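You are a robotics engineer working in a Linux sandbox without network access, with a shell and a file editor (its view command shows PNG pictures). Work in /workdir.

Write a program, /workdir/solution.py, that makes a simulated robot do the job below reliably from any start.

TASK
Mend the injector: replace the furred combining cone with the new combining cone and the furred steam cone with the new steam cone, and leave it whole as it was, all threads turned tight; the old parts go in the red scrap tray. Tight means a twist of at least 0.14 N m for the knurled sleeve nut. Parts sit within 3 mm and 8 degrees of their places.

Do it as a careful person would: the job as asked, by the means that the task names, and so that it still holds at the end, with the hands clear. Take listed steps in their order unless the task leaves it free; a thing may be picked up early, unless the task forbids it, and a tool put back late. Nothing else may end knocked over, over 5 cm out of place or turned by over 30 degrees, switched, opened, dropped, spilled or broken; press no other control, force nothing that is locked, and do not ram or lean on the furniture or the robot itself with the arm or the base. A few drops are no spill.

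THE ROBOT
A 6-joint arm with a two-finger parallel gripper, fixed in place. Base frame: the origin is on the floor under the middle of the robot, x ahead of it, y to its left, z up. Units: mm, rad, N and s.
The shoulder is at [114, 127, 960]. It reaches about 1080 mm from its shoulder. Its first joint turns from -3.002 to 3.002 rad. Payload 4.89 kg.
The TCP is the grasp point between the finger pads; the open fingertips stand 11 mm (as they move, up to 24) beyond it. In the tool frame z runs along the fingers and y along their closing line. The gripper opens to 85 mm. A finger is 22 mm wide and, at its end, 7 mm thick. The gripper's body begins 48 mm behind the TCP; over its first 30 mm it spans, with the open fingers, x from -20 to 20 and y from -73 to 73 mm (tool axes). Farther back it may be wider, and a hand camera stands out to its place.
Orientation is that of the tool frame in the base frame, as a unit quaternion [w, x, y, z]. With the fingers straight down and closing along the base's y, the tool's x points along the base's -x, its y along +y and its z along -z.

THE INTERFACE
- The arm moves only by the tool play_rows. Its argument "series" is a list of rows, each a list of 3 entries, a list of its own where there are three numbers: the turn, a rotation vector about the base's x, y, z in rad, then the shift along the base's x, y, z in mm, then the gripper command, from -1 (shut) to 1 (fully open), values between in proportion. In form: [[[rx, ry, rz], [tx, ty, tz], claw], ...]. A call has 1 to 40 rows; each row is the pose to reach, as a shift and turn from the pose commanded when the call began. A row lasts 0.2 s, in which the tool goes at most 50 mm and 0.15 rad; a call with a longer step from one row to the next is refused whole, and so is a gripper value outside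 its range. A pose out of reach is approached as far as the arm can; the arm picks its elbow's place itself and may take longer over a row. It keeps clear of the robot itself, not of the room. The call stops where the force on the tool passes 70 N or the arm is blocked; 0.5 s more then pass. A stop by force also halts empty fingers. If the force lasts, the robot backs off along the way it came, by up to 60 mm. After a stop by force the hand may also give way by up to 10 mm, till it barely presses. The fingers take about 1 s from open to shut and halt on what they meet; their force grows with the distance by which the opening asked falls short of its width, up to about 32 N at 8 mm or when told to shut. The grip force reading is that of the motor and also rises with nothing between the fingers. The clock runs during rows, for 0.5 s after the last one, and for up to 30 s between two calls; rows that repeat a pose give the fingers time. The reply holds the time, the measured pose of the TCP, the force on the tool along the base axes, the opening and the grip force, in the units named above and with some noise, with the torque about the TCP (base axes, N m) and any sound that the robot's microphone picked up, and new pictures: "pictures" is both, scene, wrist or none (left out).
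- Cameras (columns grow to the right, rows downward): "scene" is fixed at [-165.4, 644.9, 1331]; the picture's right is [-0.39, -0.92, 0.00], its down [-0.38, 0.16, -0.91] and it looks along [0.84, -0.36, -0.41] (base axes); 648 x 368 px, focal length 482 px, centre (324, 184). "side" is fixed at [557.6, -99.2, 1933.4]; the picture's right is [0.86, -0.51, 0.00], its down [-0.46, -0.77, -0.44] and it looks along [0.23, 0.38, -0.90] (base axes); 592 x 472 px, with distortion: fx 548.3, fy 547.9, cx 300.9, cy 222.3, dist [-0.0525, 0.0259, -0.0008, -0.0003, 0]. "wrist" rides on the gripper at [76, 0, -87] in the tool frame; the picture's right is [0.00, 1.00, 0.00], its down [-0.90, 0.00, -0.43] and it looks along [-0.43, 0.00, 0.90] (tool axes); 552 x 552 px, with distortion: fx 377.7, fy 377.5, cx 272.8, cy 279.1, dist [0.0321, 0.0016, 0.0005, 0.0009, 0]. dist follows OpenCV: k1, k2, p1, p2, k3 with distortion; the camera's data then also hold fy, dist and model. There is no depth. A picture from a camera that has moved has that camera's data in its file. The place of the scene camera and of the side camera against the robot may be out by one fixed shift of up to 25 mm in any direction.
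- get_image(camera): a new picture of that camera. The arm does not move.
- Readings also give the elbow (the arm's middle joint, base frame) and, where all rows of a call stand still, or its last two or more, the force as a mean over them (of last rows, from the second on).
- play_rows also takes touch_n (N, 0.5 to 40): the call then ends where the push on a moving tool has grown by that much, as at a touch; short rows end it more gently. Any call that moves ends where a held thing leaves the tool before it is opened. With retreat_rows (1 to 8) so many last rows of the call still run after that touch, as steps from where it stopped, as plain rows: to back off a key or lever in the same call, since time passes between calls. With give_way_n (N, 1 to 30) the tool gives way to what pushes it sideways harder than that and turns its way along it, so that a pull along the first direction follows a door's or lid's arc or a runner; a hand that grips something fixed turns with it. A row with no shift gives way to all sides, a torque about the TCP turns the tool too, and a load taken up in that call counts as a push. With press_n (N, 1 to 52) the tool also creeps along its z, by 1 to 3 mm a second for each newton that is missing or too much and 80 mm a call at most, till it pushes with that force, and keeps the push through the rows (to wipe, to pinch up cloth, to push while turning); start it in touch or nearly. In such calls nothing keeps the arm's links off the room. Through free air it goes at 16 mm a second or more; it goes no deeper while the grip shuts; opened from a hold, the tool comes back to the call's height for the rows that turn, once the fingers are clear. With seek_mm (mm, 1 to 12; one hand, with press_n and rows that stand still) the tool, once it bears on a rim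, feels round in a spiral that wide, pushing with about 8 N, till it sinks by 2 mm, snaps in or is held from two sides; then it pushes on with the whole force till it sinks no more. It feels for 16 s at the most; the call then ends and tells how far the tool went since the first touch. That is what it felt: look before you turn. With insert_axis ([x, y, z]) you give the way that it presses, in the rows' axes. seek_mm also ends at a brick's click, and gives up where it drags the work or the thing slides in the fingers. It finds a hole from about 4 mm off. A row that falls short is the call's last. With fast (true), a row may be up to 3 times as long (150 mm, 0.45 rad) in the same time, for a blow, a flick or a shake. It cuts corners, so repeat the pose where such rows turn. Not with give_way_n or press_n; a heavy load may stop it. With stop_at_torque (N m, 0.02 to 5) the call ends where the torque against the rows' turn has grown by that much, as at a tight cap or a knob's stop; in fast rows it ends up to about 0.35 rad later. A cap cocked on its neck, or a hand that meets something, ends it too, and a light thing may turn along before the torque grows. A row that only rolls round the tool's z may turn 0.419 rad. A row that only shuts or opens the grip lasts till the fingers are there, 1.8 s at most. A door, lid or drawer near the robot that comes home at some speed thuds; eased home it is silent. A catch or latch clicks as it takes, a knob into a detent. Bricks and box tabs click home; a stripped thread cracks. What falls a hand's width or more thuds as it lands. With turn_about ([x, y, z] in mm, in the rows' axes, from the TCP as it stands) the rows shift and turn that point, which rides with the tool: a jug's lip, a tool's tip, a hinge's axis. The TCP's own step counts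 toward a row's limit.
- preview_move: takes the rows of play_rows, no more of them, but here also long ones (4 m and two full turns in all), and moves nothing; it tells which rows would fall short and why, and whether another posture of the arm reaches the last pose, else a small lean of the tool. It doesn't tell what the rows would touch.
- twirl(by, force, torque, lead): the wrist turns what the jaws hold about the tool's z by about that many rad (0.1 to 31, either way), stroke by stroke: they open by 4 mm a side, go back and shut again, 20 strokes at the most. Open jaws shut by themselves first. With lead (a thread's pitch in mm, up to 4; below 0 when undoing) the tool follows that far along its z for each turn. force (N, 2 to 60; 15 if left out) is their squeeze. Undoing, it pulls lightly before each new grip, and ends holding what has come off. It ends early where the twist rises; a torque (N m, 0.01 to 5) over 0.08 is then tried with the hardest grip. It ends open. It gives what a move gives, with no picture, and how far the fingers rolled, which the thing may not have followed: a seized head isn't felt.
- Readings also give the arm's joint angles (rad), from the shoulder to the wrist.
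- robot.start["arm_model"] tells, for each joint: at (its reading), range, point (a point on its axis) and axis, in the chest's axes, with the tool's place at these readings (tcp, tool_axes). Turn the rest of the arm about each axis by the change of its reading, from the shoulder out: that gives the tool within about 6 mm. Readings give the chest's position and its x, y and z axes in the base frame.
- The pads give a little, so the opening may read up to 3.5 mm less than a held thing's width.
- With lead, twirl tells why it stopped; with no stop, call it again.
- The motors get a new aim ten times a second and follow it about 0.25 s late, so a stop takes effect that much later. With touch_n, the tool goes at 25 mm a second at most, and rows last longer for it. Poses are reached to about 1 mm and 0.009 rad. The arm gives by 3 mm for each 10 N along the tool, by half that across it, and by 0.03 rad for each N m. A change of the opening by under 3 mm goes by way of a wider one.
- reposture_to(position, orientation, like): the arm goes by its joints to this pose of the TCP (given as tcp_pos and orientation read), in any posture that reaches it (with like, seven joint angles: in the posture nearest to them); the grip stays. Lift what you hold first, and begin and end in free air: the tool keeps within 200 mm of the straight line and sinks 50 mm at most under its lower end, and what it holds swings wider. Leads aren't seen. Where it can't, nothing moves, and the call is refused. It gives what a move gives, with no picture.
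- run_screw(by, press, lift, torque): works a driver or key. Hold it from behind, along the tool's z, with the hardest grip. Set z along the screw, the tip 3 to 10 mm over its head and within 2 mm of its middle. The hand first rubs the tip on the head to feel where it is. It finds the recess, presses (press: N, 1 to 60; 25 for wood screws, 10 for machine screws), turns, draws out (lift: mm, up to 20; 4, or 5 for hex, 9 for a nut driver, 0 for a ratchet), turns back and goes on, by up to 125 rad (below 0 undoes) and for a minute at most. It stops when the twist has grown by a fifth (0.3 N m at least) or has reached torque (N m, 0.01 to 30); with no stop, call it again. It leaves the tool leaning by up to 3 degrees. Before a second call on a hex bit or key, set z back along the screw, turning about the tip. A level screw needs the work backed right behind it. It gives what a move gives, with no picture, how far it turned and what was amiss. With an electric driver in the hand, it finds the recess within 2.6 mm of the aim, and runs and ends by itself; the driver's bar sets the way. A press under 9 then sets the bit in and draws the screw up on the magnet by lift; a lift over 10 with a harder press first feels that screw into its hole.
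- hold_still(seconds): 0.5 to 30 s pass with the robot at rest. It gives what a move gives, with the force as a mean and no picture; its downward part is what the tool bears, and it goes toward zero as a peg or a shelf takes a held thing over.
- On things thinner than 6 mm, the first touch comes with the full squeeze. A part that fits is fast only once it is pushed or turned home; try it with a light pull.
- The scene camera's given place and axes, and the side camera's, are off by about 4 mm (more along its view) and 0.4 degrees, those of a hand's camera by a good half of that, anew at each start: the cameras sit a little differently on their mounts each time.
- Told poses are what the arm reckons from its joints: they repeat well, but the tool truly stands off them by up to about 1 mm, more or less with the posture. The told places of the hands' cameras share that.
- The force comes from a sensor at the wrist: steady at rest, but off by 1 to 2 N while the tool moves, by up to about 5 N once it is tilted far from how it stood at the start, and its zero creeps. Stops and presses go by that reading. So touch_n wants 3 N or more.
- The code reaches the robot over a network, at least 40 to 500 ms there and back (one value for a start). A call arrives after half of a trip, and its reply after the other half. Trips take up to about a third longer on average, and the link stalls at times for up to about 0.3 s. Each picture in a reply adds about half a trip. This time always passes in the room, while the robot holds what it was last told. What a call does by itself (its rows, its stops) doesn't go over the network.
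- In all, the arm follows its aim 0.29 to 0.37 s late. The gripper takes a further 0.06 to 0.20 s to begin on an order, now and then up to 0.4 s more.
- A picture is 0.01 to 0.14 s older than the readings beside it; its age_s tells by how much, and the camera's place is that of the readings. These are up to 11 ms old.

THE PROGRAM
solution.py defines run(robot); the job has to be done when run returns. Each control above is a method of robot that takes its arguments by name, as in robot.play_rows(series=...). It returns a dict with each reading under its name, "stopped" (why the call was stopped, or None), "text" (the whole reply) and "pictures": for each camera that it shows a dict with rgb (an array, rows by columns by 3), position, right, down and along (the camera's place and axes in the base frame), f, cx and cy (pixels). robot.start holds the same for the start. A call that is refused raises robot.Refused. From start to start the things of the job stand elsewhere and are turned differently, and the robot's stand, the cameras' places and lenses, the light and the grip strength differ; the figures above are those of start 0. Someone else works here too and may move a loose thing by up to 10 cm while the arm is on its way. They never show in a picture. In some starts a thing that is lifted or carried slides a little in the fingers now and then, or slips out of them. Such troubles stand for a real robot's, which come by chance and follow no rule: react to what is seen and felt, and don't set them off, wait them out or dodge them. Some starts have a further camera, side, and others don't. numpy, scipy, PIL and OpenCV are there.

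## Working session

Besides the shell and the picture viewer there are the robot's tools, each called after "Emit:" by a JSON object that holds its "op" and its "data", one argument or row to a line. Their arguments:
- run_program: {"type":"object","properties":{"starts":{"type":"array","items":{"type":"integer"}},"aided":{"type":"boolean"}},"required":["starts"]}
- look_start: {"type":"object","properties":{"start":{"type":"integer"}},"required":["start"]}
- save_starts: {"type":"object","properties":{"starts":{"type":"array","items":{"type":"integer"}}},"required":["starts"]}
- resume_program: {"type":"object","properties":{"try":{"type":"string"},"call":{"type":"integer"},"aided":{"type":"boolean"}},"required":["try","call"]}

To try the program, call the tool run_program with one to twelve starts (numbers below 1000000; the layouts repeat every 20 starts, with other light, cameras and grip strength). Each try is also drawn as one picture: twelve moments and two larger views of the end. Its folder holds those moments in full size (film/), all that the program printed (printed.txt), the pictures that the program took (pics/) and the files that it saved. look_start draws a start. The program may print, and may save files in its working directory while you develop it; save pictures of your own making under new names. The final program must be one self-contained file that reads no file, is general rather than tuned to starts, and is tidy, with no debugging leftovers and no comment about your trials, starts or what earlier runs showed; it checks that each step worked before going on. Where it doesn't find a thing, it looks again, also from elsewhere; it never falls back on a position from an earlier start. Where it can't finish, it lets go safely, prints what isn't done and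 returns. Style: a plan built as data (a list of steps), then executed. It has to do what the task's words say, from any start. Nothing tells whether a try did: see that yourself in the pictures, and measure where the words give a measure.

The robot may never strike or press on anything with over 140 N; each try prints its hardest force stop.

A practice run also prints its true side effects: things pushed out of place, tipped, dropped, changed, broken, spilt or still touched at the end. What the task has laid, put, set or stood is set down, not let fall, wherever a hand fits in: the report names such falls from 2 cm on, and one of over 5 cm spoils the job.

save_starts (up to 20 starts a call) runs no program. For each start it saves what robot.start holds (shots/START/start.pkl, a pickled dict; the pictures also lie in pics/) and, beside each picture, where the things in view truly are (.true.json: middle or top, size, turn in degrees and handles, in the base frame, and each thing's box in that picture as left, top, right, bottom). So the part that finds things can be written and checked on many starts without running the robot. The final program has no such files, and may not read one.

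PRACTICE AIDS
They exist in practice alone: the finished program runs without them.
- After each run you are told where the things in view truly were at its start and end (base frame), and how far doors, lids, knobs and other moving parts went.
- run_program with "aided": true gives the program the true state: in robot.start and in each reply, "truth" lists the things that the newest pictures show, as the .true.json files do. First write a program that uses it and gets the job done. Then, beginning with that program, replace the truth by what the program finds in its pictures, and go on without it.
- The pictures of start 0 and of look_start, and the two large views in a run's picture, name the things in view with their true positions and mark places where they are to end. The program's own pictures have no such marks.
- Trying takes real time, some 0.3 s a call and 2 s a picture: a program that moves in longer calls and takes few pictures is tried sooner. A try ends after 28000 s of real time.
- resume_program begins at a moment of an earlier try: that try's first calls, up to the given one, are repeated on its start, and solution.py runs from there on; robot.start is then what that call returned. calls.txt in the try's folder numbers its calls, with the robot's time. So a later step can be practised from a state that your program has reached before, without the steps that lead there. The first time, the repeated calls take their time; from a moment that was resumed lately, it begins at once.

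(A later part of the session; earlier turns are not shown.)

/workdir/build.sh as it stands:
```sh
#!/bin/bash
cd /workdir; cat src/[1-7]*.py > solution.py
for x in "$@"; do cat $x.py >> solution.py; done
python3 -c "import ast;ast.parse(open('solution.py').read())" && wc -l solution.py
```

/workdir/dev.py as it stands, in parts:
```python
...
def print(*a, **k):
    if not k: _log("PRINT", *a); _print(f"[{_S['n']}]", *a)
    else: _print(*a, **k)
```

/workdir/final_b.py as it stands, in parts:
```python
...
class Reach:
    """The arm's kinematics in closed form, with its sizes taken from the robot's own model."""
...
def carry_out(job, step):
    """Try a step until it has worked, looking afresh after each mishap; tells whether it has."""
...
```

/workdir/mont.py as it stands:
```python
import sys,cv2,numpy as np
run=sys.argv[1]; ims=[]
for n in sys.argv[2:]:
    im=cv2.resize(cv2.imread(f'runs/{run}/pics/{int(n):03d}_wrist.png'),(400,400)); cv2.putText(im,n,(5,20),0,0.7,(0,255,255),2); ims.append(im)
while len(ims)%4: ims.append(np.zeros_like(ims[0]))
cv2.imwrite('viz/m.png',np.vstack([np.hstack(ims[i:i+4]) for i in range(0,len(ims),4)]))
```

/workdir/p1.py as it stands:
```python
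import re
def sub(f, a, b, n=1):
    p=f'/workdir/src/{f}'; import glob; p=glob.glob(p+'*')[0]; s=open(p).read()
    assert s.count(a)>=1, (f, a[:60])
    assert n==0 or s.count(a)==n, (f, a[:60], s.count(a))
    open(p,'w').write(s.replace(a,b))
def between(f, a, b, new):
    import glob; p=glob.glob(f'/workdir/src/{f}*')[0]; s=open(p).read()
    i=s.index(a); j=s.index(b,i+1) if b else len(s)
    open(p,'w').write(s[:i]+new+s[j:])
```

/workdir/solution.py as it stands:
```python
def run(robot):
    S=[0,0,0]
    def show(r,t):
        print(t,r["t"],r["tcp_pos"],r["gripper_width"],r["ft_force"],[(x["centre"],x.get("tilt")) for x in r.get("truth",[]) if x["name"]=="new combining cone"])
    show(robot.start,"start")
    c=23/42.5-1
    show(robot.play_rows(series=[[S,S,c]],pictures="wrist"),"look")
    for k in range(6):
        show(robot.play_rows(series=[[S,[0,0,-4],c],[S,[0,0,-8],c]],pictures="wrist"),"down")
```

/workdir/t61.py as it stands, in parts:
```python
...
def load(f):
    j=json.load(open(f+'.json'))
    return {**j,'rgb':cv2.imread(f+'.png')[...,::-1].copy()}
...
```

Emit:
{"op": "resume_program", "data": {
  "try": "027_start59",
  "call": 135,
  "aided": true
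}}

```text
start 59: the program ran to its end; ended at 279 s after 7 calls; force stops 0; side effects: none; picture: runs/029_start59/film.png
truly, at the start (base frame, mm): injector body middle [595.0, 599.0, 899.0], turned -34.0 degrees; new combining cone middle [586.0, 432.0, 874.0], turned -162.0 degrees; new steam cone middle [654.0, 437.0, 881.0], turned 131.0 degrees; knurled sleeve nut middle [595.0, 599.0, 951.0], turned -34.0 degrees; red scrap tray top [433.0, 713.0, 864.0], turned 117.0 degrees; cone board middle [688.0, 435.0, 873.0], turned -48.0 degrees
truly, at the end (base frame, mm): injector body middle [595.0, 599.0, 899.0], turned -34.0 degrees; new combining cone middle [637.0, 407.0, 867.0], turned -79.0 degrees; new steam cone middle [654.0, 437.0, 881.0], turned 131.0 degrees; knurled sleeve nut middle [697.0, 563.0, 881.0], turned -3.0 degrees; red scrap tray top [433.0, 713.0, 864.0], turned 117.0 degrees; cone board middle [688.0, 435.0, 873.0], turned -48.0 degrees; red scrap tray middle [433.0, 713.0, 874.0], turned -63.0 degrees; cross slide handwheel middle [764.0, 766.0, 998.0], turned to 0.0 degrees (shut 0.0, open 360.0); injector leaflet middle [944.0, 250.0, 993.0], turned -44.0 degrees; feed lever middle [842.0, 741.0, 930.0], turned to 0.0 degrees (shut 0.0, open 50.0); large carriage handwheel middle [777.0, 802.0, 918.0], turned to -0.0 degrees (shut 0.0, open 360.0)
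truly, parts that move: whistle valve lever turns from 0 (shut) to 12 (open) degrees: -0 at the start, -0 to -0 on the way, -0 at the end; cross slide handwheel turns from 0 (shut) to 360 (open) degrees: 0 at the start, 0 to 0 on the way, 0 at the end; tool post lever turns from 0 (shut) to 90 (open) degrees: 0 at the start, 0 to 0 on the way, 0 at the end; large carriage handwheel turns from 0 (shut) to 360 (open) degrees: -0 at the start, -0 to -0 on the way, -0 at the end; feed lever turns from 0 (shut) to 50 (open) degrees: 0 at the start, 0 to 0 on the way, 0 at the end; top slide slides from -8 (shut) to 30 (open) mm: -0 at the start, -0 to -0 on the way, -0 at the end; small top slide handwheel turns from 0 (shut) to 360 (open) degrees: -0 at the start, -0 to -0 on the way, -0 at the end; cross slide slides from -20 (shut) to 12 (open) mm: 0 at the start, 0 to 0 on the way, 0 at the end
start 271.4 [586.0, 432.7, 953.9] 22.8 [0.2, -0.9, 0.3] [([586.0, 432.0, 874.0], 0)]
look 272.3 [586.0, 432.7, 953.9] 22.8 [0.2, -0.8, 0.0] [([586.0, 432.0, 874.0], 0)]
down 273.4 [585.8, 432.6, 945.1] 22.8 [-0.4, -0.5, 0.1] [([586.0, 432.0, 874.0], 0)]
down 274.5 [586.0, 432.6, 938.0] 22.8 [-0.8, 0.1, 1.0] [([637.0, 407.0, 867.0], 75)]
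down 275.6 [585.9, 432.7, 929.6] 22.8 [0.2, 0.5, 1.3] [([637.0, 407.0, 867.0], 75)]
down 276.7 [585.9, 432.9, 921.6] 22.8 [-0.2, 0.0, 0.6] [([637.0, 407.0, 867.0], 75)]
down 277.9 [586.0, 432.5, 913.8] 22.8 [-0.2, -0.6, 0.3] [([637.0, 407.0, 867.0], 75)]
down 279.0 [586.0, 432.6, 905.5] 22.8 [0.5, -0.4, -0.2] [([637.0, 407.0, 867.0], 75)]
```

```bash
cd /workdir && ./build.sh && md5sum solution.py final_b.py
```

```text
1604 solution.py
2c8cf6a5ad5f6995ca725ea8474b7208  solution.py
2c8cf6a5ad5f6995ca725ea8474b7208  final_b.py
```

Emit:
{"op": "run_program", "data": {
  "starts": [66,67,68,69,70,71,72,73,74,75,76,77]
}}

```text
start 66: the program ran to its end; ended at 567 s after 244 calls; force stops 0; side effects: none; picture: runs/030_start66/film.png
truly, at the start (base frame, mm): injector body middle [610.0, 541.0, 899.0], turned -77.0 degrees; new combining cone middle [580.0, 436.0, 874.0], turned 12.0 degrees; new steam cone middle [764.0, 459.0, 871.0], turned -34.0 degrees; knurled sleeve nut middle [610.0, 541.0, 951.0], turned -77.0 degrees; red scrap tray top [500.0, 704.0, 864.0], turned 154.0 degrees
truly, at the end (base frame, mm): injector body middle [610.0, 541.0, 899.0], turned -77.0 degrees; new combining cone middle [611.0, 541.0, 938.0], turned 30.0 degrees; new steam cone middle [611.0, 542.0, 956.0], turned -33.0 degrees; knurled sleeve nut middle [610.0, 541.0, 951.0], turned 29.0 degrees; furred combining cone middle [476.0, 716.0, 878.0], turned -75.0 degrees; furred steam cone middle [526.0, 691.0, 875.0], turned -111.0 degrees; red scrap tray top [500.0, 704.0, 864.0], turned 154.0 degrees; cone board middle [732.0, 383.0, 873.0], turned -49.0 degrees; red scrap tray middle [500.0, 704.0, 874.0], turned -26.0 degrees
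truly, parts that move: whistle valve lever turns from 0 (shut) to 12 (open) degrees: -0 at the start, -0 to -0 on the way, -0 at the end; cross slide handwheel turns from 0 (shut) to 360 (open) degrees: 0 at the start, 0 to 0 on the way, 0 at the end; large carriage handwheel turns from 0 (shut) to 360 (open) degrees: -0 at the start, -0 to -0 on the way, -0 at the end; feed lever turns from 0 (shut) to 50 (open) degrees: 0 at the start, 0 to 0 on the way, 0 at the end; tool post lever turns from 0 (shut) to 90 (open) degrees: 0 at the start, 0 to 0 on the way, 0 at the end; top slide slides from -8 (shut) to 30 (open) mm: -0 at the start, -0 to -0 on the way, -0 at the end; small top slide handwheel turns from 0 (shut) to 360 (open) degrees: -0 at the start, -0 to -0 on the way, -0 at the end; cross slide slides from -20 (shut) to 12 (open) mm: 0 at the start, 0 to 0 on the way, 0 at the end
The injector is mended.

start 67: the program ran to its end; ended at 647 s after 279 calls; force stops 0; side effects: none; picture: runs/030_start67/film.png
truly, at the start (base frame, mm): injector body middle [634.0, 563.0, 899.0], turned -37.0 degrees; new combining cone middle [841.0, 420.0, 874.0], turned 57.0 degrees; new steam cone middle [680.0, 646.0, 871.0], turned 176.0 degrees; knurled sleeve nut middle [634.0, 563.0, 951.0], turned -37.0 degrees; red scrap tray top [499.0, 736.0, 864.0], turned 147.0 degrees
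truly, at the end (base frame, mm): injector body middle [634.0, 564.0, 899.0], turned -37.0 degrees; new combining cone middle [634.0, 564.0, 938.0], turned 88.0 degrees; new steam cone middle [633.0, 564.0, 956.0], turned -173.0 degrees; knurled sleeve nut middle [634.0, 564.0, 951.0], turned -161.0 degrees; furred combining cone middle [477.0, 757.0, 878.0], turned -94.0 degrees; furred steam cone middle [523.0, 721.0, 875.0], turned -21.0 degrees; red scrap tray top [499.0, 736.0, 864.0], turned 147.0 degrees; cone board middle [751.0, 432.0, 873.0], turned -29.0 degrees; red scrap tray middle [499.0, 736.0, 874.0], turned -33.0 degrees
truly, parts that move: whistle valve lever turns from 0 (shut) to 12 (open) degrees: -0 at the start, -0 to -0 on the way, -0 at the end; cross slide handwheel turns from 0 (shut) to 360 (open) degrees: 0 at the start, 0 to 0 on the way, 0 at the end; large carriage handwheel turns from 0 (shut) to 360 (open) degrees: -0 at the start, -0 to -0 on the way, -0 at the end; feed lever turns from 0 (shut) to 50 (open) degrees: 0 at the start, 0 to 0 on the way, 0 at the end; tool post lever turns from 0 (shut) to 90 (open) degrees: 0 at the start, 0 to 0 on the way, 0 at the end; top slide slides from -8 (shut) to 30 (open) mm: -0 at the start, -0 to -0 on the way, -0 at the end; tailstock clamp lever turns from 0 (shut) to 60 (open) degrees: 0 at the start, 0 to 0 on the way, 0 at the end; small top slide handwheel turns from 0 (shut) to 360 (open) degrees: -0 at the start, -0 to -0 on the way, -0 at the end
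fit the new steam cone: the new steam cone slipped out of the fingers
The injector is mended.

start 68: the program ran to its end; ended at 658 s after 249 calls; force stops 0; side effects: none; picture: runs/030_start68/film.png
truly, at the start (base frame, mm): injector body middle [527.0, 626.0, 899.0], turned -44.0 degrees; new combining cone middle [679.0, 426.0, 884.0], turned 3.0 degrees; new steam cone middle [453.0, 563.0, 871.0], turned 79.0 degrees; knurled sleeve nut middle [527.0, 626.0, 951.0], turned -44.0 degrees; red scrap tray top [400.0, 754.0, 864.0], turned 148.0 degrees
truly, at the end (base frame, mm): injector body middle [527.0, 626.0, 899.0], turned -44.0 degrees; new combining cone middle [527.0, 626.0, 938.0], turned 34.0 degrees; new steam cone middle [527.0, 626.0, 956.0], turned 79.0 degrees; knurled sleeve nut middle [527.0, 626.0, 951.0], turned 126.0 degrees; furred combining cone middle [377.0, 770.0, 878.0], turned -59.0 degrees; furred steam cone middle [425.0, 740.0, 875.0], turned -104.0 degrees; red scrap tray top [400.0, 754.0, 864.0], turned 148.0 degrees; cone board middle [649.0, 454.0, 873.0], turned -38.0 degrees; red scrap tray middle [400.0, 754.0, 874.0], turned -32.0 degrees
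truly, parts that move: whistle valve lever turns from 0 (shut) to 12 (open) degrees: -0 at the start, -0 to -0 on the way, -0 at the end; cross slide handwheel turns from 0 (shut) to 360 (open) degrees: 0 at the start, 0 to 0 on the way, 0 at the end; large carriage handwheel turns from 0 (shut) to 360 (open) degrees: -0 at the start, -0 to -0 on the way, -0 at the end; feed lever turns from 0 (shut) to 50 (open) degrees: 0 at the start, 0 to 0 on the way, 0 at the end; tool post lever turns from 0 (shut) to 90 (open) degrees: 0 at the start, 0 to 0 on the way, 0 at the end; top slide slides from -8 (shut) to 30 (open) mm: -0 at the start, -0 to -0 on the way, -0 at the end; direction switch turns from -45 (shut) to 45 (open) degrees: 45 at the start, 45 to 45 on the way, 45 at the end; small top slide handwheel turns from 0 (shut) to 360 (open) degrees: -0 at the start, -0 to -0 on the way, -0 at the end
The injector is mended.

start 69: the program ran to its end; ended at 693 s after 277 calls; force stops 0; side effects: none; picture: runs/030_start69/film.png
truly, at the start (base frame, mm): injector body middle [664.0, 612.0, 899.0], turned -82.0 degrees; new combining cone middle [763.0, 333.0, 884.0], turned 110.0 degrees; new steam cone middle [729.0, 381.0, 881.0], turned -46.0 degrees; knurled sleeve nut middle [664.0, 612.0, 951.0], turned -82.0 degrees; red scrap tray top [490.0, 530.0, 864.0], turned 135.0 degrees; red scrap tray middle [490.0, 530.0, 874.0], turned -45.0 degrees
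truly, at the end (base frame, mm): injector body middle [664.0, 612.0, 899.0], turned -82.0 degrees; new combining cone middle [663.0, 612.0, 938.0], turned 32.0 degrees; new steam cone middle [663.0, 612.0, 956.0], turned -97.0 degrees; knurled sleeve nut middle [664.0, 612.0, 951.0], turned 5.0 degrees; furred combining cone middle [471.0, 550.0, 878.0], turned -7.0 degrees; furred steam cone middle [509.0, 511.0, 875.0], turned -67.0 degrees; red scrap tray top [490.0, 530.0, 864.0], turned 135.0 degrees; red scrap tray middle [490.0, 530.0, 874.0], turned -45.0 degrees; cross slide handwheel middle [835.0, 625.0, 998.0], turned to 0.0 degrees (shut 0.0, open 360.0); union nut middle [502.0, 757.0, 888.0], turned -33.0 degrees; whistle valve lever middle [488.0, 765.0, 893.0], turned to -0.0 degrees (shut 0.0, open 12.0); whistle valve middle [502.0, 756.0, 875.0], turned -33.0 degrees; cone board middle [760.0, 315.0, 873.0], turned -63.0 degrees
truly, parts that move: whistle valve lever turns from 0 (shut) to 12 (open) degrees: -0 at the start, -0 to -0 on the way, -0 at the end; direction switch turns from -45 (shut) to 45 (open) degrees: 45 at the start, 45 to 45 on the way, 45 at the end; red isolator switch turns from 0 (shut) to 90 (open) degrees: 90 at the start, 90 to 90 on the way, 90 at the end; red stop button slides from 0 (shut) to 5 (open) mm: -0 at the start, -0 to -0 on the way, -0 at the end; cross slide handwheel turns from 0 (shut) to 360 (open) degrees: 0 at the start, 0 to 0 on the way, 0 at the end; tool post lever turns from 0 (shut) to 90 (open) degrees: 0 at the start, 0 to 0 on the way, 0 at the end; speed dial turns from -120 (shut) to 120 (open) degrees: 40 at the start, 40 to 40 on the way, 40 at the end; green start button slides from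 0 (shut) to 5 (open) mm: -0 at the start, -0 to -0 on the way, -0 at the end
fit the new steam cone: the new steam cone slipped out of the fingers
The injector is mended.

start 70: the program ran to its end; ended at 581 s after 249 calls; force stops 0; side effects: none; picture: runs/030_start70/film.png
truly, at the start (base frame, mm): injector body middle [679.0, 605.0, 899.0], turned -28.0 degrees; new combining cone middle [479.0, 497.0, 874.0], turned -68.0 degrees; new steam cone middle [577.0, 585.0, 871.0], turned 114.0 degrees; knurled sleeve nut middle [679.0, 605.0, 951.0], turned -28.0 degrees; red scrap tray top [436.0, 608.0, 864.0], turned 138.0 degrees; red scrap tray middle [436.0, 608.0, 874.0], turned -42.0 degrees
truly, at the end (base frame, mm): injector body middle [679.0, 606.0, 899.0], turned -28.0 degrees; new combining cone middle [679.0, 605.0, 938.0], turned -144.0 degrees; knurled sleeve nut middle [679.0, 606.0, 951.0], turned 80.0 degrees; furred combining cone middle [416.0, 625.0, 878.0], turned 48.0 degrees; furred steam cone middle [467.0, 600.0, 875.0], turned -23.0 degrees; red scrap tray top [436.0, 608.0, 864.0], turned 138.0 degrees; red scrap tray middle [436.0, 608.0, 874.0], turned -42.0 degrees; cone board middle [676.0, 402.0, 873.0], turned -42.0 degrees; cross slide handwheel middle [729.0, 731.0, 998.0], turned to 0.0 degrees (shut 0.0, open 360.0); tool post lever middle [776.0, 812.0, 1101.0], turned to 0.0 degrees (shut 0.0, open 90.0)
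truly, parts that move: whistle valve lever turns from 0 (shut) to 12 (open) degrees: -0 at the start, -0 to -0 on the way, -0 at the end; cross slide handwheel turns from 0 (shut) to 360 (open) degrees: 0 at the start, 0 to 0 on the way, 0 at the end; direction switch turns from -45 (shut) to 45 (open) degrees: 45 at the start, 45 to 45 on the way, 45 at the end; tool post lever turns from 0 (shut) to 90 (open) degrees: 0 at the start, 0 to 0 on the way, 0 at the end; speed dial turns from -120 (shut) to 120 (open) degrees: 40 at the start, 40 to 40 on the way, 40 at the end; red stop button slides from 0 (shut) to 5 (open) mm: -0 at the start, -0 to -0 on the way, -0 at the end; top slide slides from -8 (shut) to 30 (open) mm: -0 at the start, -0 to -0 on the way, -0 at the end; large carriage handwheel turns from 0 (shut) to 360 (open) degrees: -0 at the start, -0 to -0 on the way, -0 at the end
The injector is mended.

start 71: the program ran to its end; ended at 758 s after 325 calls; force stops 0; side effects: none; picture: runs/030_start71/film.png
truly, at the start (base frame, mm): injector body middle [597.0, 668.0, 899.0], turned -45.0 degrees; new combining cone middle [667.0, 613.0, 874.0], turned 86.0 degrees; new steam cone middle [613.0, 500.0, 871.0], turned 115.0 degrees; knurled sleeve nut middle [597.0, 668.0, 951.0], turned -45.0 degrees; red scrap tray top [491.0, 796.0, 864.0], turned 133.0 degrees
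truly, at the end (base frame, mm): injector body middle [597.0, 667.0, 899.0], turned -45.0 degrees; new combining cone middle [597.0, 667.0, 938.0], turned 168.0 degrees; new steam cone middle [597.0, 667.0, 956.0], turned 113.0 degrees; knurled sleeve nut middle [597.0, 667.0, 951.0], turned 18.0 degrees; furred combining cone middle [482.0, 788.0, 878.0], turned -41.0 degrees; furred steam cone middle [500.0, 768.0, 875.0], turned -45.0 degrees; red scrap tray top [491.0, 796.0, 864.0], turned 133.0 degrees; cone board middle [679.0, 509.0, 873.0], turned -45.0 degrees; red scrap tray middle [491.0, 796.0, 874.0], turned -47.0 degrees
truly, parts that move: whistle valve lever turns from 0 (shut) to 12 (open) degrees: -0 at the start, -0 to -0 on the way, -0 at the end; cross slide handwheel turns from 0 (shut) to 360 (open) degrees: 0 at the start, 0 to 0 on the way, 0 at the end; large carriage handwheel turns from 0 (shut) to 360 (open) degrees: -0 at the start, -0 to -0 on the way, -0 at the end; feed lever turns from 0 (shut) to 50 (open) degrees: 0 at the start, 0 to 0 on the way, 0 at the end; tool post lever turns from 0 (shut) to 90 (open) degrees: 0 at the start, 0 to 0 on the way, 0 at the end; top slide slides from -8 (shut) to 30 (open) mm: -0 at the start, -0 to -0 on the way, -0 at the end; small top slide handwheel turns from 0 (shut) to 360 (open) degrees: -0 at the start, -0 to -0 on the way, -0 at the end; cross slide slides from -20 (shut) to 12 (open) mm: 0 at the start, 0 to 0 on the way, 0 at the end
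fit the new combining cone: the new combining cone slipped out of the fingers
fit the new combining cone: the new combining cone slipped out of the fingers
The injector is mended.

start 72: the program ran to its end; ended at 589 s after 244 calls; force stops 0; side effects: none; picture: runs/030_start72/film.png
truly, at the start (base frame, mm): injector body middle [549.0, 623.0, 899.0], turned -85.0 degrees; new combining cone middle [571.0, 453.0, 874.0], turned -138.0 degrees; new steam cone middle [521.0, 510.0, 871.0], turned -136.0 degrees; knurled sleeve nut middle [549.0, 623.0, 951.0], turned -85.0 degrees; red scrap tray top [439.0, 754.0, 864.0], turned 150.0 degrees
truly, at the end (base frame, mm): injector body middle [549.0, 623.0, 899.0], turned -84.0 degrees; new combining cone middle [549.0, 623.0, 938.0], turned -139.0 degrees; new steam cone middle [550.0, 623.0, 956.0], turned -119.0 degrees; knurled sleeve nut middle [549.0, 623.0, 951.0], turned 82.0 degrees; furred combining cone middle [416.0, 763.0, 878.0], turned -99.0 degrees; furred steam cone middle [466.0, 741.0, 875.0], turned -145.0 degrees; red scrap tray top [439.0, 754.0, 864.0], turned 150.0 degrees; cone board middle [686.0, 500.0, 873.0], turned -29.0 degrees; red scrap tray middle [439.0, 754.0, 874.0], turned -30.0 degrees
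truly, parts that move: whistle valve lever turns from 0 (shut) to 12 (open) degrees: -0 at the start, -0 to -0 on the way, -0 at the end; cross slide handwheel turns from 0 (shut) to 360 (open) degrees: 0 at the start, 0 to 0 on the way, 0 at the end; tool post lever turns from 0 (shut) to 90 (open) degrees: 0 at the start, 0 to 0 on the way, 0 at the end; large carriage handwheel turns from 0 (shut) to 360 (open) degrees: -0 at the start, -0 to -0 on the way, -0 at the end; feed lever turns from 0 (shut) to 50 (open) degrees: 0 at the start, 0 to 0 on the way, 0 at the end; top slide slides from -8 (shut) to 30 (open) mm: -0 at the start, -0 to -0 on the way, -0 at the end; small top slide handwheel turns from 0 (shut) to 360 (open) degrees: -0 at the start, -0 to -0 on the way, -0 at the end; cross slide slides from -20 (shut) to 12 (open) mm: 0 at the start, 0 to 0 on the way, 0 at the end
The injector is mended.

start 73: the program ran to its end; ended at 735 s after 334 calls; force stops 0; side effects: ij steam on the floor; picture: runs/030_start73/film.png
truly, at the start (base frame, mm): injector body middle [666.0, 569.0, 899.0], turned -44.0 degrees; new combining cone middle [753.0, 531.0, 874.0], turned -36.0 degrees; new steam cone middle [786.0, 318.0, 871.0], turned -144.0 degrees; knurled sleeve nut middle [666.0, 569.0, 951.0], turned -44.0 degrees; red scrap tray top [512.0, 700.0, 864.0], turned 133.0 degrees
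truly, at the end (base frame, mm): injector body middle [666.0, 569.0, 899.0], turned -44.0 degrees; new combining cone middle [666.0, 569.0, 938.0], turned -22.0 degrees; new steam cone middle [379.0, 248.0, 6.0], turned 164.0 degrees; knurled sleeve nut middle [669.0, 461.0, 881.0], turned -15.0 degrees; furred combining cone middle [492.0, 724.0, 878.0], turned 30.0 degrees; furred steam cone middle [531.0, 682.0, 875.0], turned -44.0 degrees; red scrap tray top [512.0, 700.0, 864.0], turned 133.0 degrees; red scrap tray middle [512.0, 700.0, 874.0], turned -47.0 degrees; cone board middle [803.0, 396.0, 873.0], turned -43.0 degrees
truly, parts that move: whistle valve lever turns from 0 (shut) to 12 (open) degrees: -0 at the start, -0 to -0 on the way, -0 at the end; cross slide handwheel turns from 0 (shut) to 360 (open) degrees: 0 at the start, 0 to 0 on the way, 0 at the end; large carriage handwheel turns from 0 (shut) to 360 (open) degrees: -0 at the start, -0 to -0 on the way, -0 at the end; feed lever turns from 0 (shut) to 50 (open) degrees: 0 at the start, 0 to 0 on the way, 0 at the end; tool post lever turns from 0 (shut) to 90 (open) degrees: 0 at the start, 0 to 0 on the way, 0 at the end; top slide slides from -8 (shut) to 30 (open) mm: -0 at the start, -0 to -0 on the way, -0 at the end; direction switch turns from -45 (shut) to 45 (open) degrees: 45 at the start, 45 to 45 on the way, 45 at the end; small top slide handwheel turns from 0 (shut) to 360 (open) degrees: -0 at the start, -0 to -0 on the way, -0 at the end
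fit the new steam cone: the fingers did not close on the new steam cone
fit the new steam cone: the new steam cone was not found
fit the new steam cone: the new steam cone was not found
fit the new steam cone: the new steam cone was not found
fit the new steam cone: the new steam cone was not found
fit the new steam cone: the new steam cone was not found
fit the new steam cone: the new steam cone was not found
fit the new steam cone: the new steam cone was not found
Not done: fit the new steam cone; screw the sleeve nut on tight; take the hand clear

start 74: the program ran to its end; ended at 691 s after 264 calls; force stops 0; side effects: none; picture: runs/030_start74/film.png
truly, at the start (base frame, mm): injector body middle [566.0, 558.0, 899.0], turned -50.0 degrees; new combining cone middle [754.0, 380.0, 867.0], turned -115.0 degrees; new steam cone middle [632.0, 509.0, 871.0], turned 64.0 degrees; knurled sleeve nut middle [566.0, 558.0, 951.0], turned -50.0 degrees; red scrap tray top [457.0, 667.0, 864.0], turned 131.0 degrees
truly, at the end (base frame, mm): injector body middle [565.0, 558.0, 899.0], turned -50.0 degrees; new combining cone middle [565.0, 558.0, 938.0], turned -124.0 degrees; new steam cone middle [565.0, 558.0, 956.0], turned 80.0 degrees; knurled sleeve nut middle [565.0, 558.0, 951.0], turned 16.0 degrees; furred combining cone middle [465.0, 638.0, 878.0], turned -50.0 degrees; furred steam cone middle [470.0, 679.0, 875.0], turned -35.0 degrees; red scrap tray top [457.0, 667.0, 864.0], turned 131.0 degrees; cone board middle [674.0, 425.0, 873.0], turned -34.0 degrees; red scrap tray middle [457.0, 667.0, 874.0], turned -49.0 degrees
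truly, parts that move: whistle valve lever turns from 0 (shut) to 12 (open) degrees: -0 at the start, -0 to -0 on the way, -0 at the end; cross slide handwheel turns from 0 (shut) to 360 (open) degrees: 0 at the start, 0 to 0 on the way, 0 at the end; large carriage handwheel turns from 0 (shut) to 360 (open) degrees: -0 at the start, -0 to -0 on the way, -0 at the end; feed lever turns from 0 (shut) to 50 (open) degrees: 0 at the start, 0 to 0 on the way, 0 at the end; tool post lever turns from 0 (shut) to 90 (open) degrees: 0 at the start, 0 to 0 on the way, 0 at the end; top slide slides from -8 (shut) to 30 (open) mm: -0 at the start, -0 to -0 on the way, -0 at the end; small top slide handwheel turns from 0 (shut) to 360 (open) degrees: -0 at the start, -0 to -0 on the way, -0 at the end; cross slide slides from -20 (shut) to 12 (open) mm: 0 at the start, 0 to 0 on the way, 0 at the end
The injector is mended.

start 75: the program ran to its end; ended at 567 s after 243 calls; force stops 0; side effects: none; picture: runs/030_start75/film.png
truly, at the start (base frame, mm): injector body middle [719.0, 514.0, 899.0], turned -32.0 degrees; new combining cone middle [768.0, 251.0, 884.0], turned -95.0 degrees; new steam cone middle [765.0, 396.0, 871.0], turned 60.0 degrees; knurled sleeve nut middle [719.0, 514.0, 951.0], turned -32.0 degrees; red scrap tray top [518.0, 523.0, 864.0], turned 124.0 degrees
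truly, at the end (base frame, mm): injector body middle [719.0, 514.0, 899.0], turned -32.0 degrees; new combining cone middle [719.0, 514.0, 938.0], turned -66.0 degrees; new steam cone middle [719.0, 514.0, 956.0], turned 30.0 degrees; knurled sleeve nut middle [719.0, 514.0, 951.0], turned 16.0 degrees; furred combining cone middle [503.0, 547.0, 878.0], turned 44.0 degrees; furred steam cone middle [535.0, 501.0, 875.0], turned -38.0 degrees; red scrap tray top [518.0, 523.0, 864.0], turned 124.0 degrees; red scrap tray middle [518.0, 523.0, 874.0], turned -56.0 degrees; cone board middle [727.0, 297.0, 873.0], turned -37.0 degrees; cross slide handwheel middle [835.0, 625.0, 998.0], turned to 0.0 degrees (shut 0.0, open 360.0)
truly, parts that move: whistle valve lever turns from 0 (shut) to 12 (open) degrees: -0 at the start, -0 to -0 on the way, -0 at the end; direction switch turns from -45 (shut) to 45 (open) degrees: 45 at the start, 45 to 45 on the way, 45 at the end; speed dial turns from -120 (shut) to 120 (open) degrees: 40 at the start, 40 to 40 on the way, 40 at the end; red stop button slides from 0 (shut) to 5 (open) mm: -0 at the start, -0 to -0 on the way, -0 at the end; cross slide handwheel turns from 0 (shut) to 360 (open) degrees: 0 at the start, 0 to 0 on the way, 0 at the end; green start button slides from 0 (shut) to 5 (open) mm: -0 at the start, -0 to -0 on the way, -0 at the end; tool post lever turns from 0 (shut) to 90 (open) degrees: 0 at the start, 0 to 0 on the way, 0 at the end; large carriage handwheel turns from 0 (shut) to 360 (open) degrees: -0 at the start, -0 to -0 on the way, -0 at the end
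The injector is mended.

start 76: the program ran to its end; ended at 582 s after 244 calls; force stops 0; side effects: none; picture: runs/030_start76/film.png
truly, at the start (base frame, mm): injector body middle [543.0, 492.0, 899.0], turned -23.0 degrees; new combining cone middle [608.0, 388.0, 874.0], turned 158.0 degrees; new steam cone middle [754.0, 357.0, 881.0], turned -132.0 degrees; knurled sleeve nut middle [543.0, 492.0, 951.0], turned -23.0 degrees; red scrap tray top [414.0, 655.0, 864.0], turned 137.0 degrees
truly, at the end (base frame, mm): injector body middle [542.0, 491.0, 899.0], turned -23.0 degrees; new combining cone middle [542.0, 491.0, 938.0], turned 147.0 degrees; new steam cone middle [542.0, 491.0, 956.0], turned -81.0 degrees; knurled sleeve nut middle [542.0, 491.0, 951.0], turned -126.0 degrees; furred combining cone middle [394.0, 674.0, 878.0], turned 67.0 degrees; furred steam cone middle [434.0, 637.0, 875.0], turned -23.0 degrees; red scrap tray top [414.0, 655.0, 864.0], turned 137.0 degrees; cone board middle [682.0, 380.0, 873.0], turned -52.0 degrees; red scrap tray middle [414.0, 655.0, 874.0], turned -43.0 degrees
truly, parts that move: cross slide handwheel turns from 0 (shut) to 360 (open) degrees: 0 at the start, 0 to 0 on the way, 0 at the end; large carriage handwheel turns from 0 (shut) to 360 (open) degrees: -0 at the start, -0 to -0 on the way, -0 at the end; feed lever turns from 0 (shut) to 50 (open) degrees: 0 at the start, 0 to 0 on the way, 0 at the end; tool post lever turns from 0 (shut) to 90 (open) degrees: 0 at the start, 0 to 0 on the way, 0 at the end; top slide slides from -8 (shut) to 30 (open) mm: -0 at the start, -0 to -0 on the way, -0 at the end; direction switch turns from -45 (shut) to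 45 (open) degrees: 45 at the start, 45 to 45 on the way, 45 at the end; cross slide slides from -20 (shut) to 12 (open) mm: 0 at the start, 0 to 0 on the way, 0 at the end; small top slide handwheel turns from 0 (shut) to 360 (open) degrees: -0 at the start, -0 to -0 on the way, -0 at the end
The injector is mended.

start 77: the program ran to its end; ended at 767 s after 337 calls; force stops 0; side effects: none; picture: runs/030_start77/film.png
truly, at the start (base frame, mm): injector body middle [689.0, 484.0, 899.0], turned -67.0 degrees; new combining cone middle [793.0, 240.0, 874.0], turned 147.0 degrees; new steam cone middle [759.0, 441.0, 866.0], turned 38.0 degrees; knurled sleeve nut middle [689.0, 484.0, 951.0], turned -67.0 degrees; red scrap tray top [561.0, 602.0, 864.0], turned 148.0 degrees
truly, at the end (base frame, mm): injector body middle [689.0, 484.0, 899.0], turned -67.0 degrees; new combining cone middle [689.0, 485.0, 938.0], turned 171.0 degrees; new steam cone middle [689.0, 485.0, 956.0], turned -27.0 degrees; knurled sleeve nut middle [689.0, 484.0, 951.0], turned -12.0 degrees; furred combining cone middle [539.0, 616.0, 878.0], turned -85.0 degrees; furred steam cone middle [586.0, 588.0, 875.0], turned -144.0 degrees; red scrap tray top [561.0, 602.0, 864.0], turned 148.0 degrees; red scrap tray middle [561.0, 602.0, 874.0], turned -32.0 degrees; cone board middle [817.0, 363.0, 873.0], turned -46.0 degrees
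truly, parts that move: whistle valve lever turns from 0 (shut) to 12 (open) degrees: -0 at the start, -0 to -0 on the way, -0 at the end; direction switch turns from -45 (shut) to 45 (open) degrees: 45 at the start, 45 to 45 on the way, 45 at the end; cross slide handwheel turns from 0 (shut) to 360 (open) degrees: 0 at the start, 0 to 0 on the way, 0 at the end; tool post lever turns from 0 (shut) to 90 (open) degrees: 0 at the start, 0 to 0 on the way, 0 at the end; large carriage handwheel turns from 0 (shut) to 360 (open) degrees: -0 at the start, -0 to -0 on the way, -0 at the end; feed lever turns from 0 (shut) to 50 (open) degrees: 0 at the start, 0 to 0 on the way, 0 at the end; top slide slides from -8 (shut) to 30 (open) mm: -0 at the start, -0 to -0 on the way, -0 at the end; cross slide slides from -20 (shut) to 12 (open) mm: 0 at the start, 0 to 0 on the way, 0 at the end
fit the new steam cone: the new steam cone slipped out of the fingers
screw the sleeve nut on tight: the sleeve nut does not go on
The injector is mended.
```

```bash
cd /workdir; ls runs/030_start73/pics | grep wrist.png | tr '\n' ' ' | sed 's/_wrist.png//g' | cut -c1-260; echo; awk '{printf "%s:%s%s ", $1,$2, ($4=="hold_still"?"H":"")}' runs/030_start73/calls.txt | cut -d' ' -f150-190
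```

```text
000 004 006 009 011 014 016 019 021 025 028 030 033 036 038 047 049 054 057 059 062 066 122 129 137 140 147 155 159 161 163 167 170 194 196 198 200 204 213 215 217 219 221 228 230 232 236 240 242 245 247 249 256 260 262 264 266 268 275 277 279 283 287 289 291 

150:307.4 151:312.0 152:314.0 153:315.3 154:317.0 155:319.3 156:320.8 157:323.8 158:324.8 159:328.0 160:328.9 161:331.6 162:332.5 163:335.0 164:335.9 165:337.6 166:340.7 167:341.6 168:345.2 169:346.7 170:348.0 171:349.4 172:351.7 173:353.0 174:355.6 175:356.5 176:358.4 177:359.3 178:361.1 179:362.0 180:363.8 181:364.8 182:366.7 183:367.6 184:371.2 185:378.5 186:380.9 187:382.9 188:384.2 189:385.2 190:389.0
```

```bash
cd /workdir && python3 mont.py 030_start73 196 198 200 204 213 215 230 232; cat > solution.py <<'EOF'
def run(robot):
    S=[0,0,0]
    def show(r,t):
        print(t,r["t"],r["tcp_pos"],r["gripper_width"],r["ft_force"],[(x["centre"],x.get("tilt")) for x in r.get("truth",[]) if x["name"]=="new steam cone"])
    show(robot.start,"start")
    c=20/42.5-1
    show(robot.play_rows(series=[[S,S,c]],pictures="wrist"),"look")
    for k in range(9):
        show(robot.play_rows(series=[[S,[0,0,-3],c],[S,[0,0,-5.7],c]],pictures="wrist"),"down")
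    show(robot.play_rows(series=[[S,S,-1]],pictures="wrist"),"shut")
EOF
```

```text
(no output)
```

View /workdir/viz/m.png

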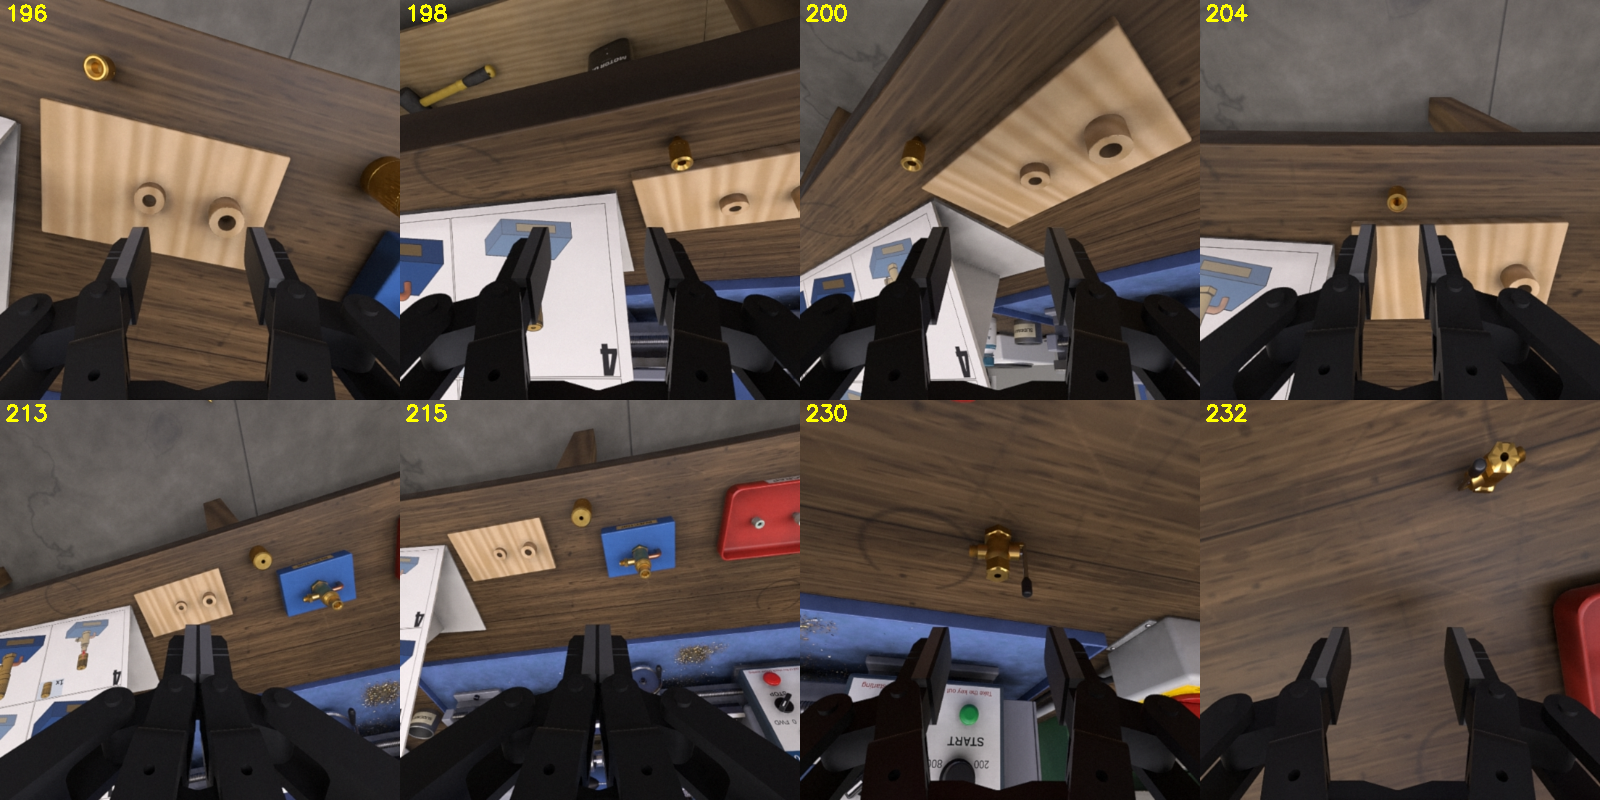

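Emit:
{"op": "resume_program", "data": {
  "try": "030_start73",
  "call": 167,
  "aided": true
}}

```text
start 73: the program ran to its end; ended at 355 s after 11 calls; force stops 0; side effects: ij steam on the floor; picture: runs/031_start73/film.png
truly, at the start (base frame, mm): injector body middle [666.0, 569.0, 899.0], turned -44.0 degrees; new combining cone middle [753.0, 531.0, 874.0], turned -36.0 degrees; new steam cone middle [786.0, 318.0, 871.0], turned -144.0 degrees; knurled sleeve nut middle [666.0, 569.0, 951.0], turned -44.0 degrees; red scrap tray top [512.0, 700.0, 864.0], turned 133.0 degrees
truly, at the end (base frame, mm): injector body middle [666.0, 569.0, 899.0], turned -44.0 degrees; new combining cone middle [666.0, 569.0, 938.0], turned -22.0 degrees; new steam cone middle [379.0, 248.0, 6.0], turned 164.0 degrees; knurled sleeve nut middle [669.0, 461.0, 881.0], turned -15.0 degrees; furred combining cone middle [492.0, 724.0, 878.0], turned 30.0 degrees; furred steam cone middle [531.0, 682.0, 875.0], turned -44.0 degrees; red scrap tray top [512.0, 700.0, 864.0], turned 133.0 degrees; cone board middle [803.0, 396.0, 873.0], turned -43.0 degrees; injector leaflet middle [1060.0, 219.0, 993.0], turned -49.0 degrees; feed lever middle [948.0, 706.0, 930.0], turned to 0.0 degrees (shut 0.0, open 50.0); cross slide handwheel middle [870.0, 731.0, 998.0], turned to 0.0 degrees (shut 0.0, open 360.0)
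truly, parts that move: whistle valve lever turns from 0 (shut) to 12 (open) degrees: -0 at the start, -0 to -0 on the way, -0 at the end; cross slide handwheel turns from 0 (shut) to 360 (open) degrees: 0 at the start, 0 to 0 on the way, 0 at the end; large carriage handwheel turns from 0 (shut) to 360 (open) degrees: -0 at the start, -0 to -0 on the way, -0 at the end; feed lever turns from 0 (shut) to 50 (open) degrees: 0 at the start, 0 to 0 on the way, 0 at the end; tool post lever turns from 0 (shut) to 90 (open) degrees: 0 at the start, 0 to 0 on the way, 0 at the end; top slide slides from -8 (shut) to 30 (open) mm: -0 at the start, -0 to -0 on the way, -0 at the end; direction switch turns from -45 (shut) to 45 (open) degrees: 45 at the start, 45 to 45 on the way, 45 at the end; small top slide handwheel turns from 0 (shut) to 360 (open) degrees: -0 at the start, -0 to -0 on the way, -0 at the end
start 341.6 [786.6, 318.8, 946.4] 20.3 [-0.6, -0.1, 0.7] [([786.0, 318.0, 871.0], 0)]
look 342.6 [786.6, 318.8, 946.4] 20.3 [-0.4, -0.3, 0.4] [([786.0, 318.0, 871.0], 0)]
down 343.8 [786.4, 318.8, 940.7] 20.3 [-0.1, 0.1, 0.4] [([786.0, 318.0, 871.0], 0)]
down 344.9 [786.4, 318.8, 934.8] 20.3 [-0.8, 0.2, 0.5] [([824.0, 244.0, 866.0], 90)]
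down 346.1 [786.5, 318.5, 929.3] 20.3 [0.0, 0.0, 0.9] [([421.0, 338.0, 28.0], 131)]
down 347.3 [786.5, 318.8, 923.3] 20.3 [-0.4, -0.2, 0.6] [([379.0, 248.0, 6.0], 92)]
down 348.5 [786.4, 318.8, 917.4] 20.3 [-0.7, 0.0, 0.4] [([379.0, 248.0, 6.0], 92)]
down 349.7 [786.4, 318.5, 912.1] 20.3 [-0.7, 0.3, 0.1] [([379.0, 248.0, 6.0], 92)]
down 350.9 [786.4, 318.7, 905.9] 20.3 [-0.2, 0.2, 0.3] [([379.0, 248.0, 6.0], 92)]
down 352.0 [786.3, 318.5, 899.7] 20.3 [-0.2, 0.3, 0.2] [([379.0, 248.0, 6.0], 92)]
down 353.2 [786.5, 318.7, 895.1] 20.3 [-0.3, -0.5, 0.6] [([379.0, 248.0, 6.0], 92)]
shut 354.6 [786.5, 318.7, 895.1] 0.0 [-0.3, -0.1, 0.6] [([379.0, 248.0, 6.0], 92)]
```

```bash
cd /workdir && ./build.sh && python3 - <<'EOF'
import glob,re,pickle,numpy as np
for f in sorted(glob.glob('runs/*/log.txt')):
    last={}
    for l in open(f):
        if '||' in l:
            for n,x,y,z in re.findall(r'\[([a-z ]+) \[(-?[\d.]+), (-?[\d.]+), (-?[\d.]+)\]',l): last[n]=(float(x),float(y),float(z))
    low={n:p for n,p in last.items() if p[2]<800}
    if low: print(f,low)
print([f for f in sorted(glob.glob('runs/*/printed.txt')) if 'Not done' in open(f).read()])
exec(open('final_b.py').read())
st=pickle.load(open(sorted(glob.glob('shots/*/start.pkl'))[0],'rb')); r=Reach(st); print(vars(r))
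print(st['arm_model']['range'])
EOF
python3 - <<'EOF'
import cv2,numpy as np
a=cv2.imread('/workdir/start0/pics/000_side.png'); b=cv2.imread('/workdir/runs/030_start73/pics/004_wrist.png'); c=cv2.imread('/workdir/runs/030_start73/pics/213_wrist.png')
cv2.imwrite('/workdir/viz/m.png',np.hstack([cv2.resize(a,(692,552)),b,c]))
EOF
```

```text
1604 solution.py
runs/017_start18/log.txt {'nut': (-82.0, -478.0, 14.0)}
runs/017_start26/log.txt {'nut': (-212.0, 447.0, 14.0)}
runs/020_start36/log.txt {'nut': (645.0, 524.0, 14.0)}
['runs/008_start0/printed.txt', 'runs/008_start17/printed.txt', 'runs/008_start4/printed.txt', 'runs/008_start9/printed.txt', 'runs/009_start0/printed.txt', 'runs/009_start17/printed.txt', 'runs/009_start9/printed.txt', 'runs/015_start0/printed.txt', 'runs/015_start1/printed.txt', 'runs/015_start14/printed.txt', 'runs/015_start17/printed.txt', 'runs/015_start4/printed.txt', 'runs/015_start5/printed.txt', 'runs/015_start7/printed.txt', 'runs/015_start9/printed.txt', 'runs/017_start15/printed.txt', 'runs/017_start18/printed.txt', 'runs/017_start19/printed.txt', 'runs/017_start26/printed.txt', 'runs/017_start30/printed.txt', 'runs/017_start33/printed.txt', 'runs/017_start51/printed.txt', 'runs/020_start32/printed.txt', 'runs/020_start36/printed.txt', 'runs/020_start40/printed.txt', 'runs/021_start21/printed.txt', 'runs/021_start24/printed.txt', 'runs/021_start32/printed.txt', 'runs/021_start35/printed.txt', 'runs/021_start37/printed.txt', 'runs/021_start38/printed.txt', 'runs/021_start40/printed.txt', 'runs/022_start21/printed.txt', 'runs/023_start26/printed.txt', 'runs/023_start28/printed.txt', 'runs/024_start22/printed.txt', 'runs/024_start25/printed.txt', 'runs/024_start31/printed.txt', 'runs/025_start49/printed.txt', 'runs/030_start73/printed.txt']
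{'origin': array([5.990e+01, 2.400e-02, 9.601e+02]), 'length': np.float64(817.0753067591563), 'offset': np.float64(133.96656), 'link': np.float64(99.96284000000003), 'hand': np.float64(242.03418), 'roll_limit': 3.05433}
[[-2.96706, 2.96706], [-1.65806, 1.95477], [0.0, 0.0], [0.03491, 2.86234], [-1.15192, 4.76475], [-2.96706, 2.96706], [-3.05433, 3.05433]]
```

View /workdir/viz/m.png

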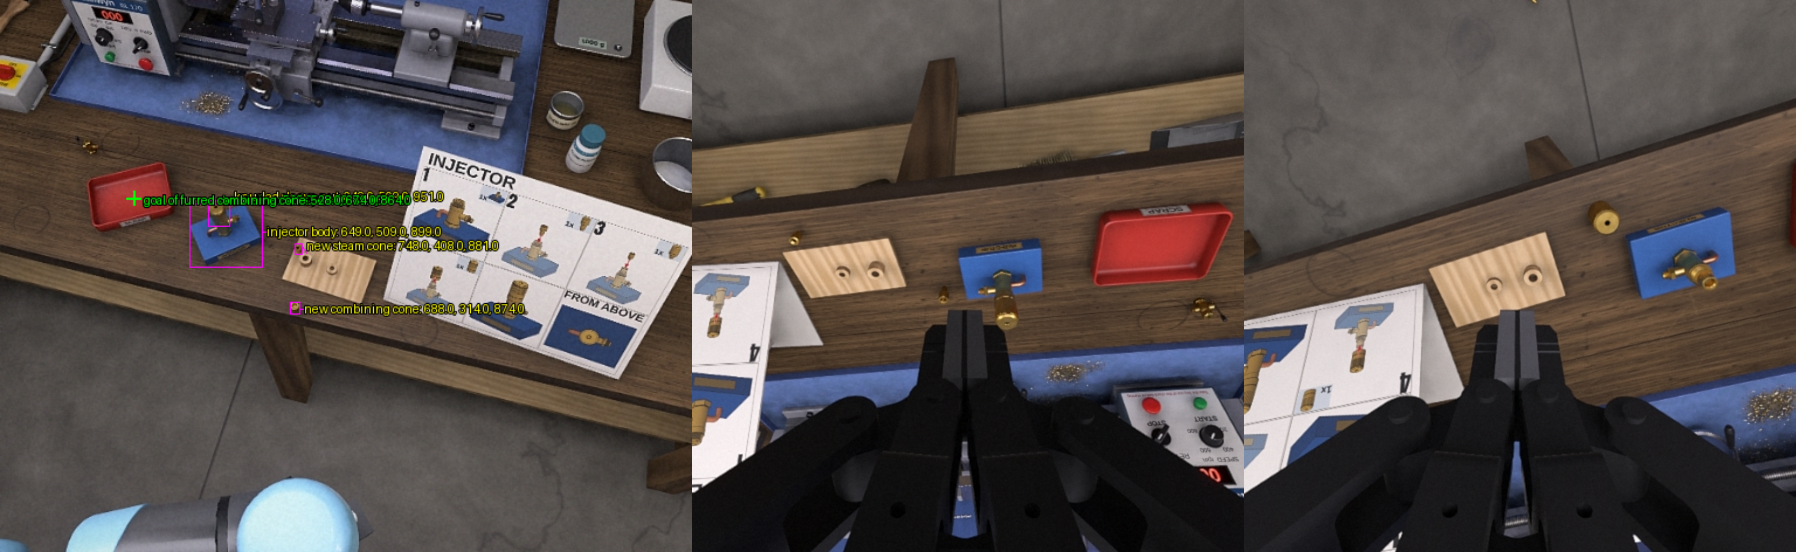

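```bash
cd /workdir && cat > e11.py <<'EOF'
from p1 import *
between('7', 'def run(robot):', None, '''def run(robot):
    job = Job(robot)
    *steps, closing_step = PLAN
    while steps and carry_out(job, steps[0]):
        steps.pop(0)
    if not carry_out(job, closing_step):
        steps.append(closing_step)
    if steps:
        print("Not done: " + "; ".join(step.text for step in steps))
    else:
        print("The injector is mended.")
''')
EOF
python3 e11.py && ./build.sh && cp solution.py final_c.py && md5sum solution.py && tail -32 solution.py && python3 - <<'EOF'
import importlib.util
s=importlib.util.spec_from_file_location('m','/workdir/solution.py'); m=importlib.util.module_from_spec(s); s.loader.exec_module(m)
m.Job=lambda r:None
for bad in ([],["fit the new steam cone"],["fit the new steam cone","take the hand clear"]):
    m.carry_out=lambda j,st: st.text not in bad
    m.run(None)
print(len(m.PLAN))
EOF
```

```text
1607 solution.py
ad8deeae3599c7d60f6acb54f00a6b8e  solution.py
    Step("put the furred combining cone in the scrap tray", Job.scrap, (OLD_COMBINING,)),
    Step("fit the new combining cone", Job.fit, (NEW_COMBINING,)),
    Step("fit the new steam cone", Job.fit, (NEW_STEAM,)),
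    Step("screw the sleeve nut on tight", Job.screw_on, (NUT,)),
    Step("take the hand clear", Job.withdraw, ()),
]


def carry_out(job, step):
    """Try a step until it has worked, looking afresh after each mishap; tells whether it has."""
    for attempt in range(ATTEMPTS):
        try:
            if attempt:
                job.regroup()
            step.action(job, *step.arguments)
            return True
        except Mishap as mishap:
            print(f"{step.text}: {mishap}")
    return False


def run(robot):
    job = Job(robot)
    *steps, closing_step = PLAN
    while steps and carry_out(job, steps[0]):
        steps.pop(0)
    if not carry_out(job, closing_step):
        steps.append(closing_step)
    if steps:
        print("Not done: " + "; ".join(step.text for step in steps))
    else:
        print("The injector is mended.")
The injector is mended.
Not done: fit the new steam cone; screw the sleeve nut on tight
Not done: fit the new steam cone; screw the sleeve nut on tight; take the hand clear
11
```

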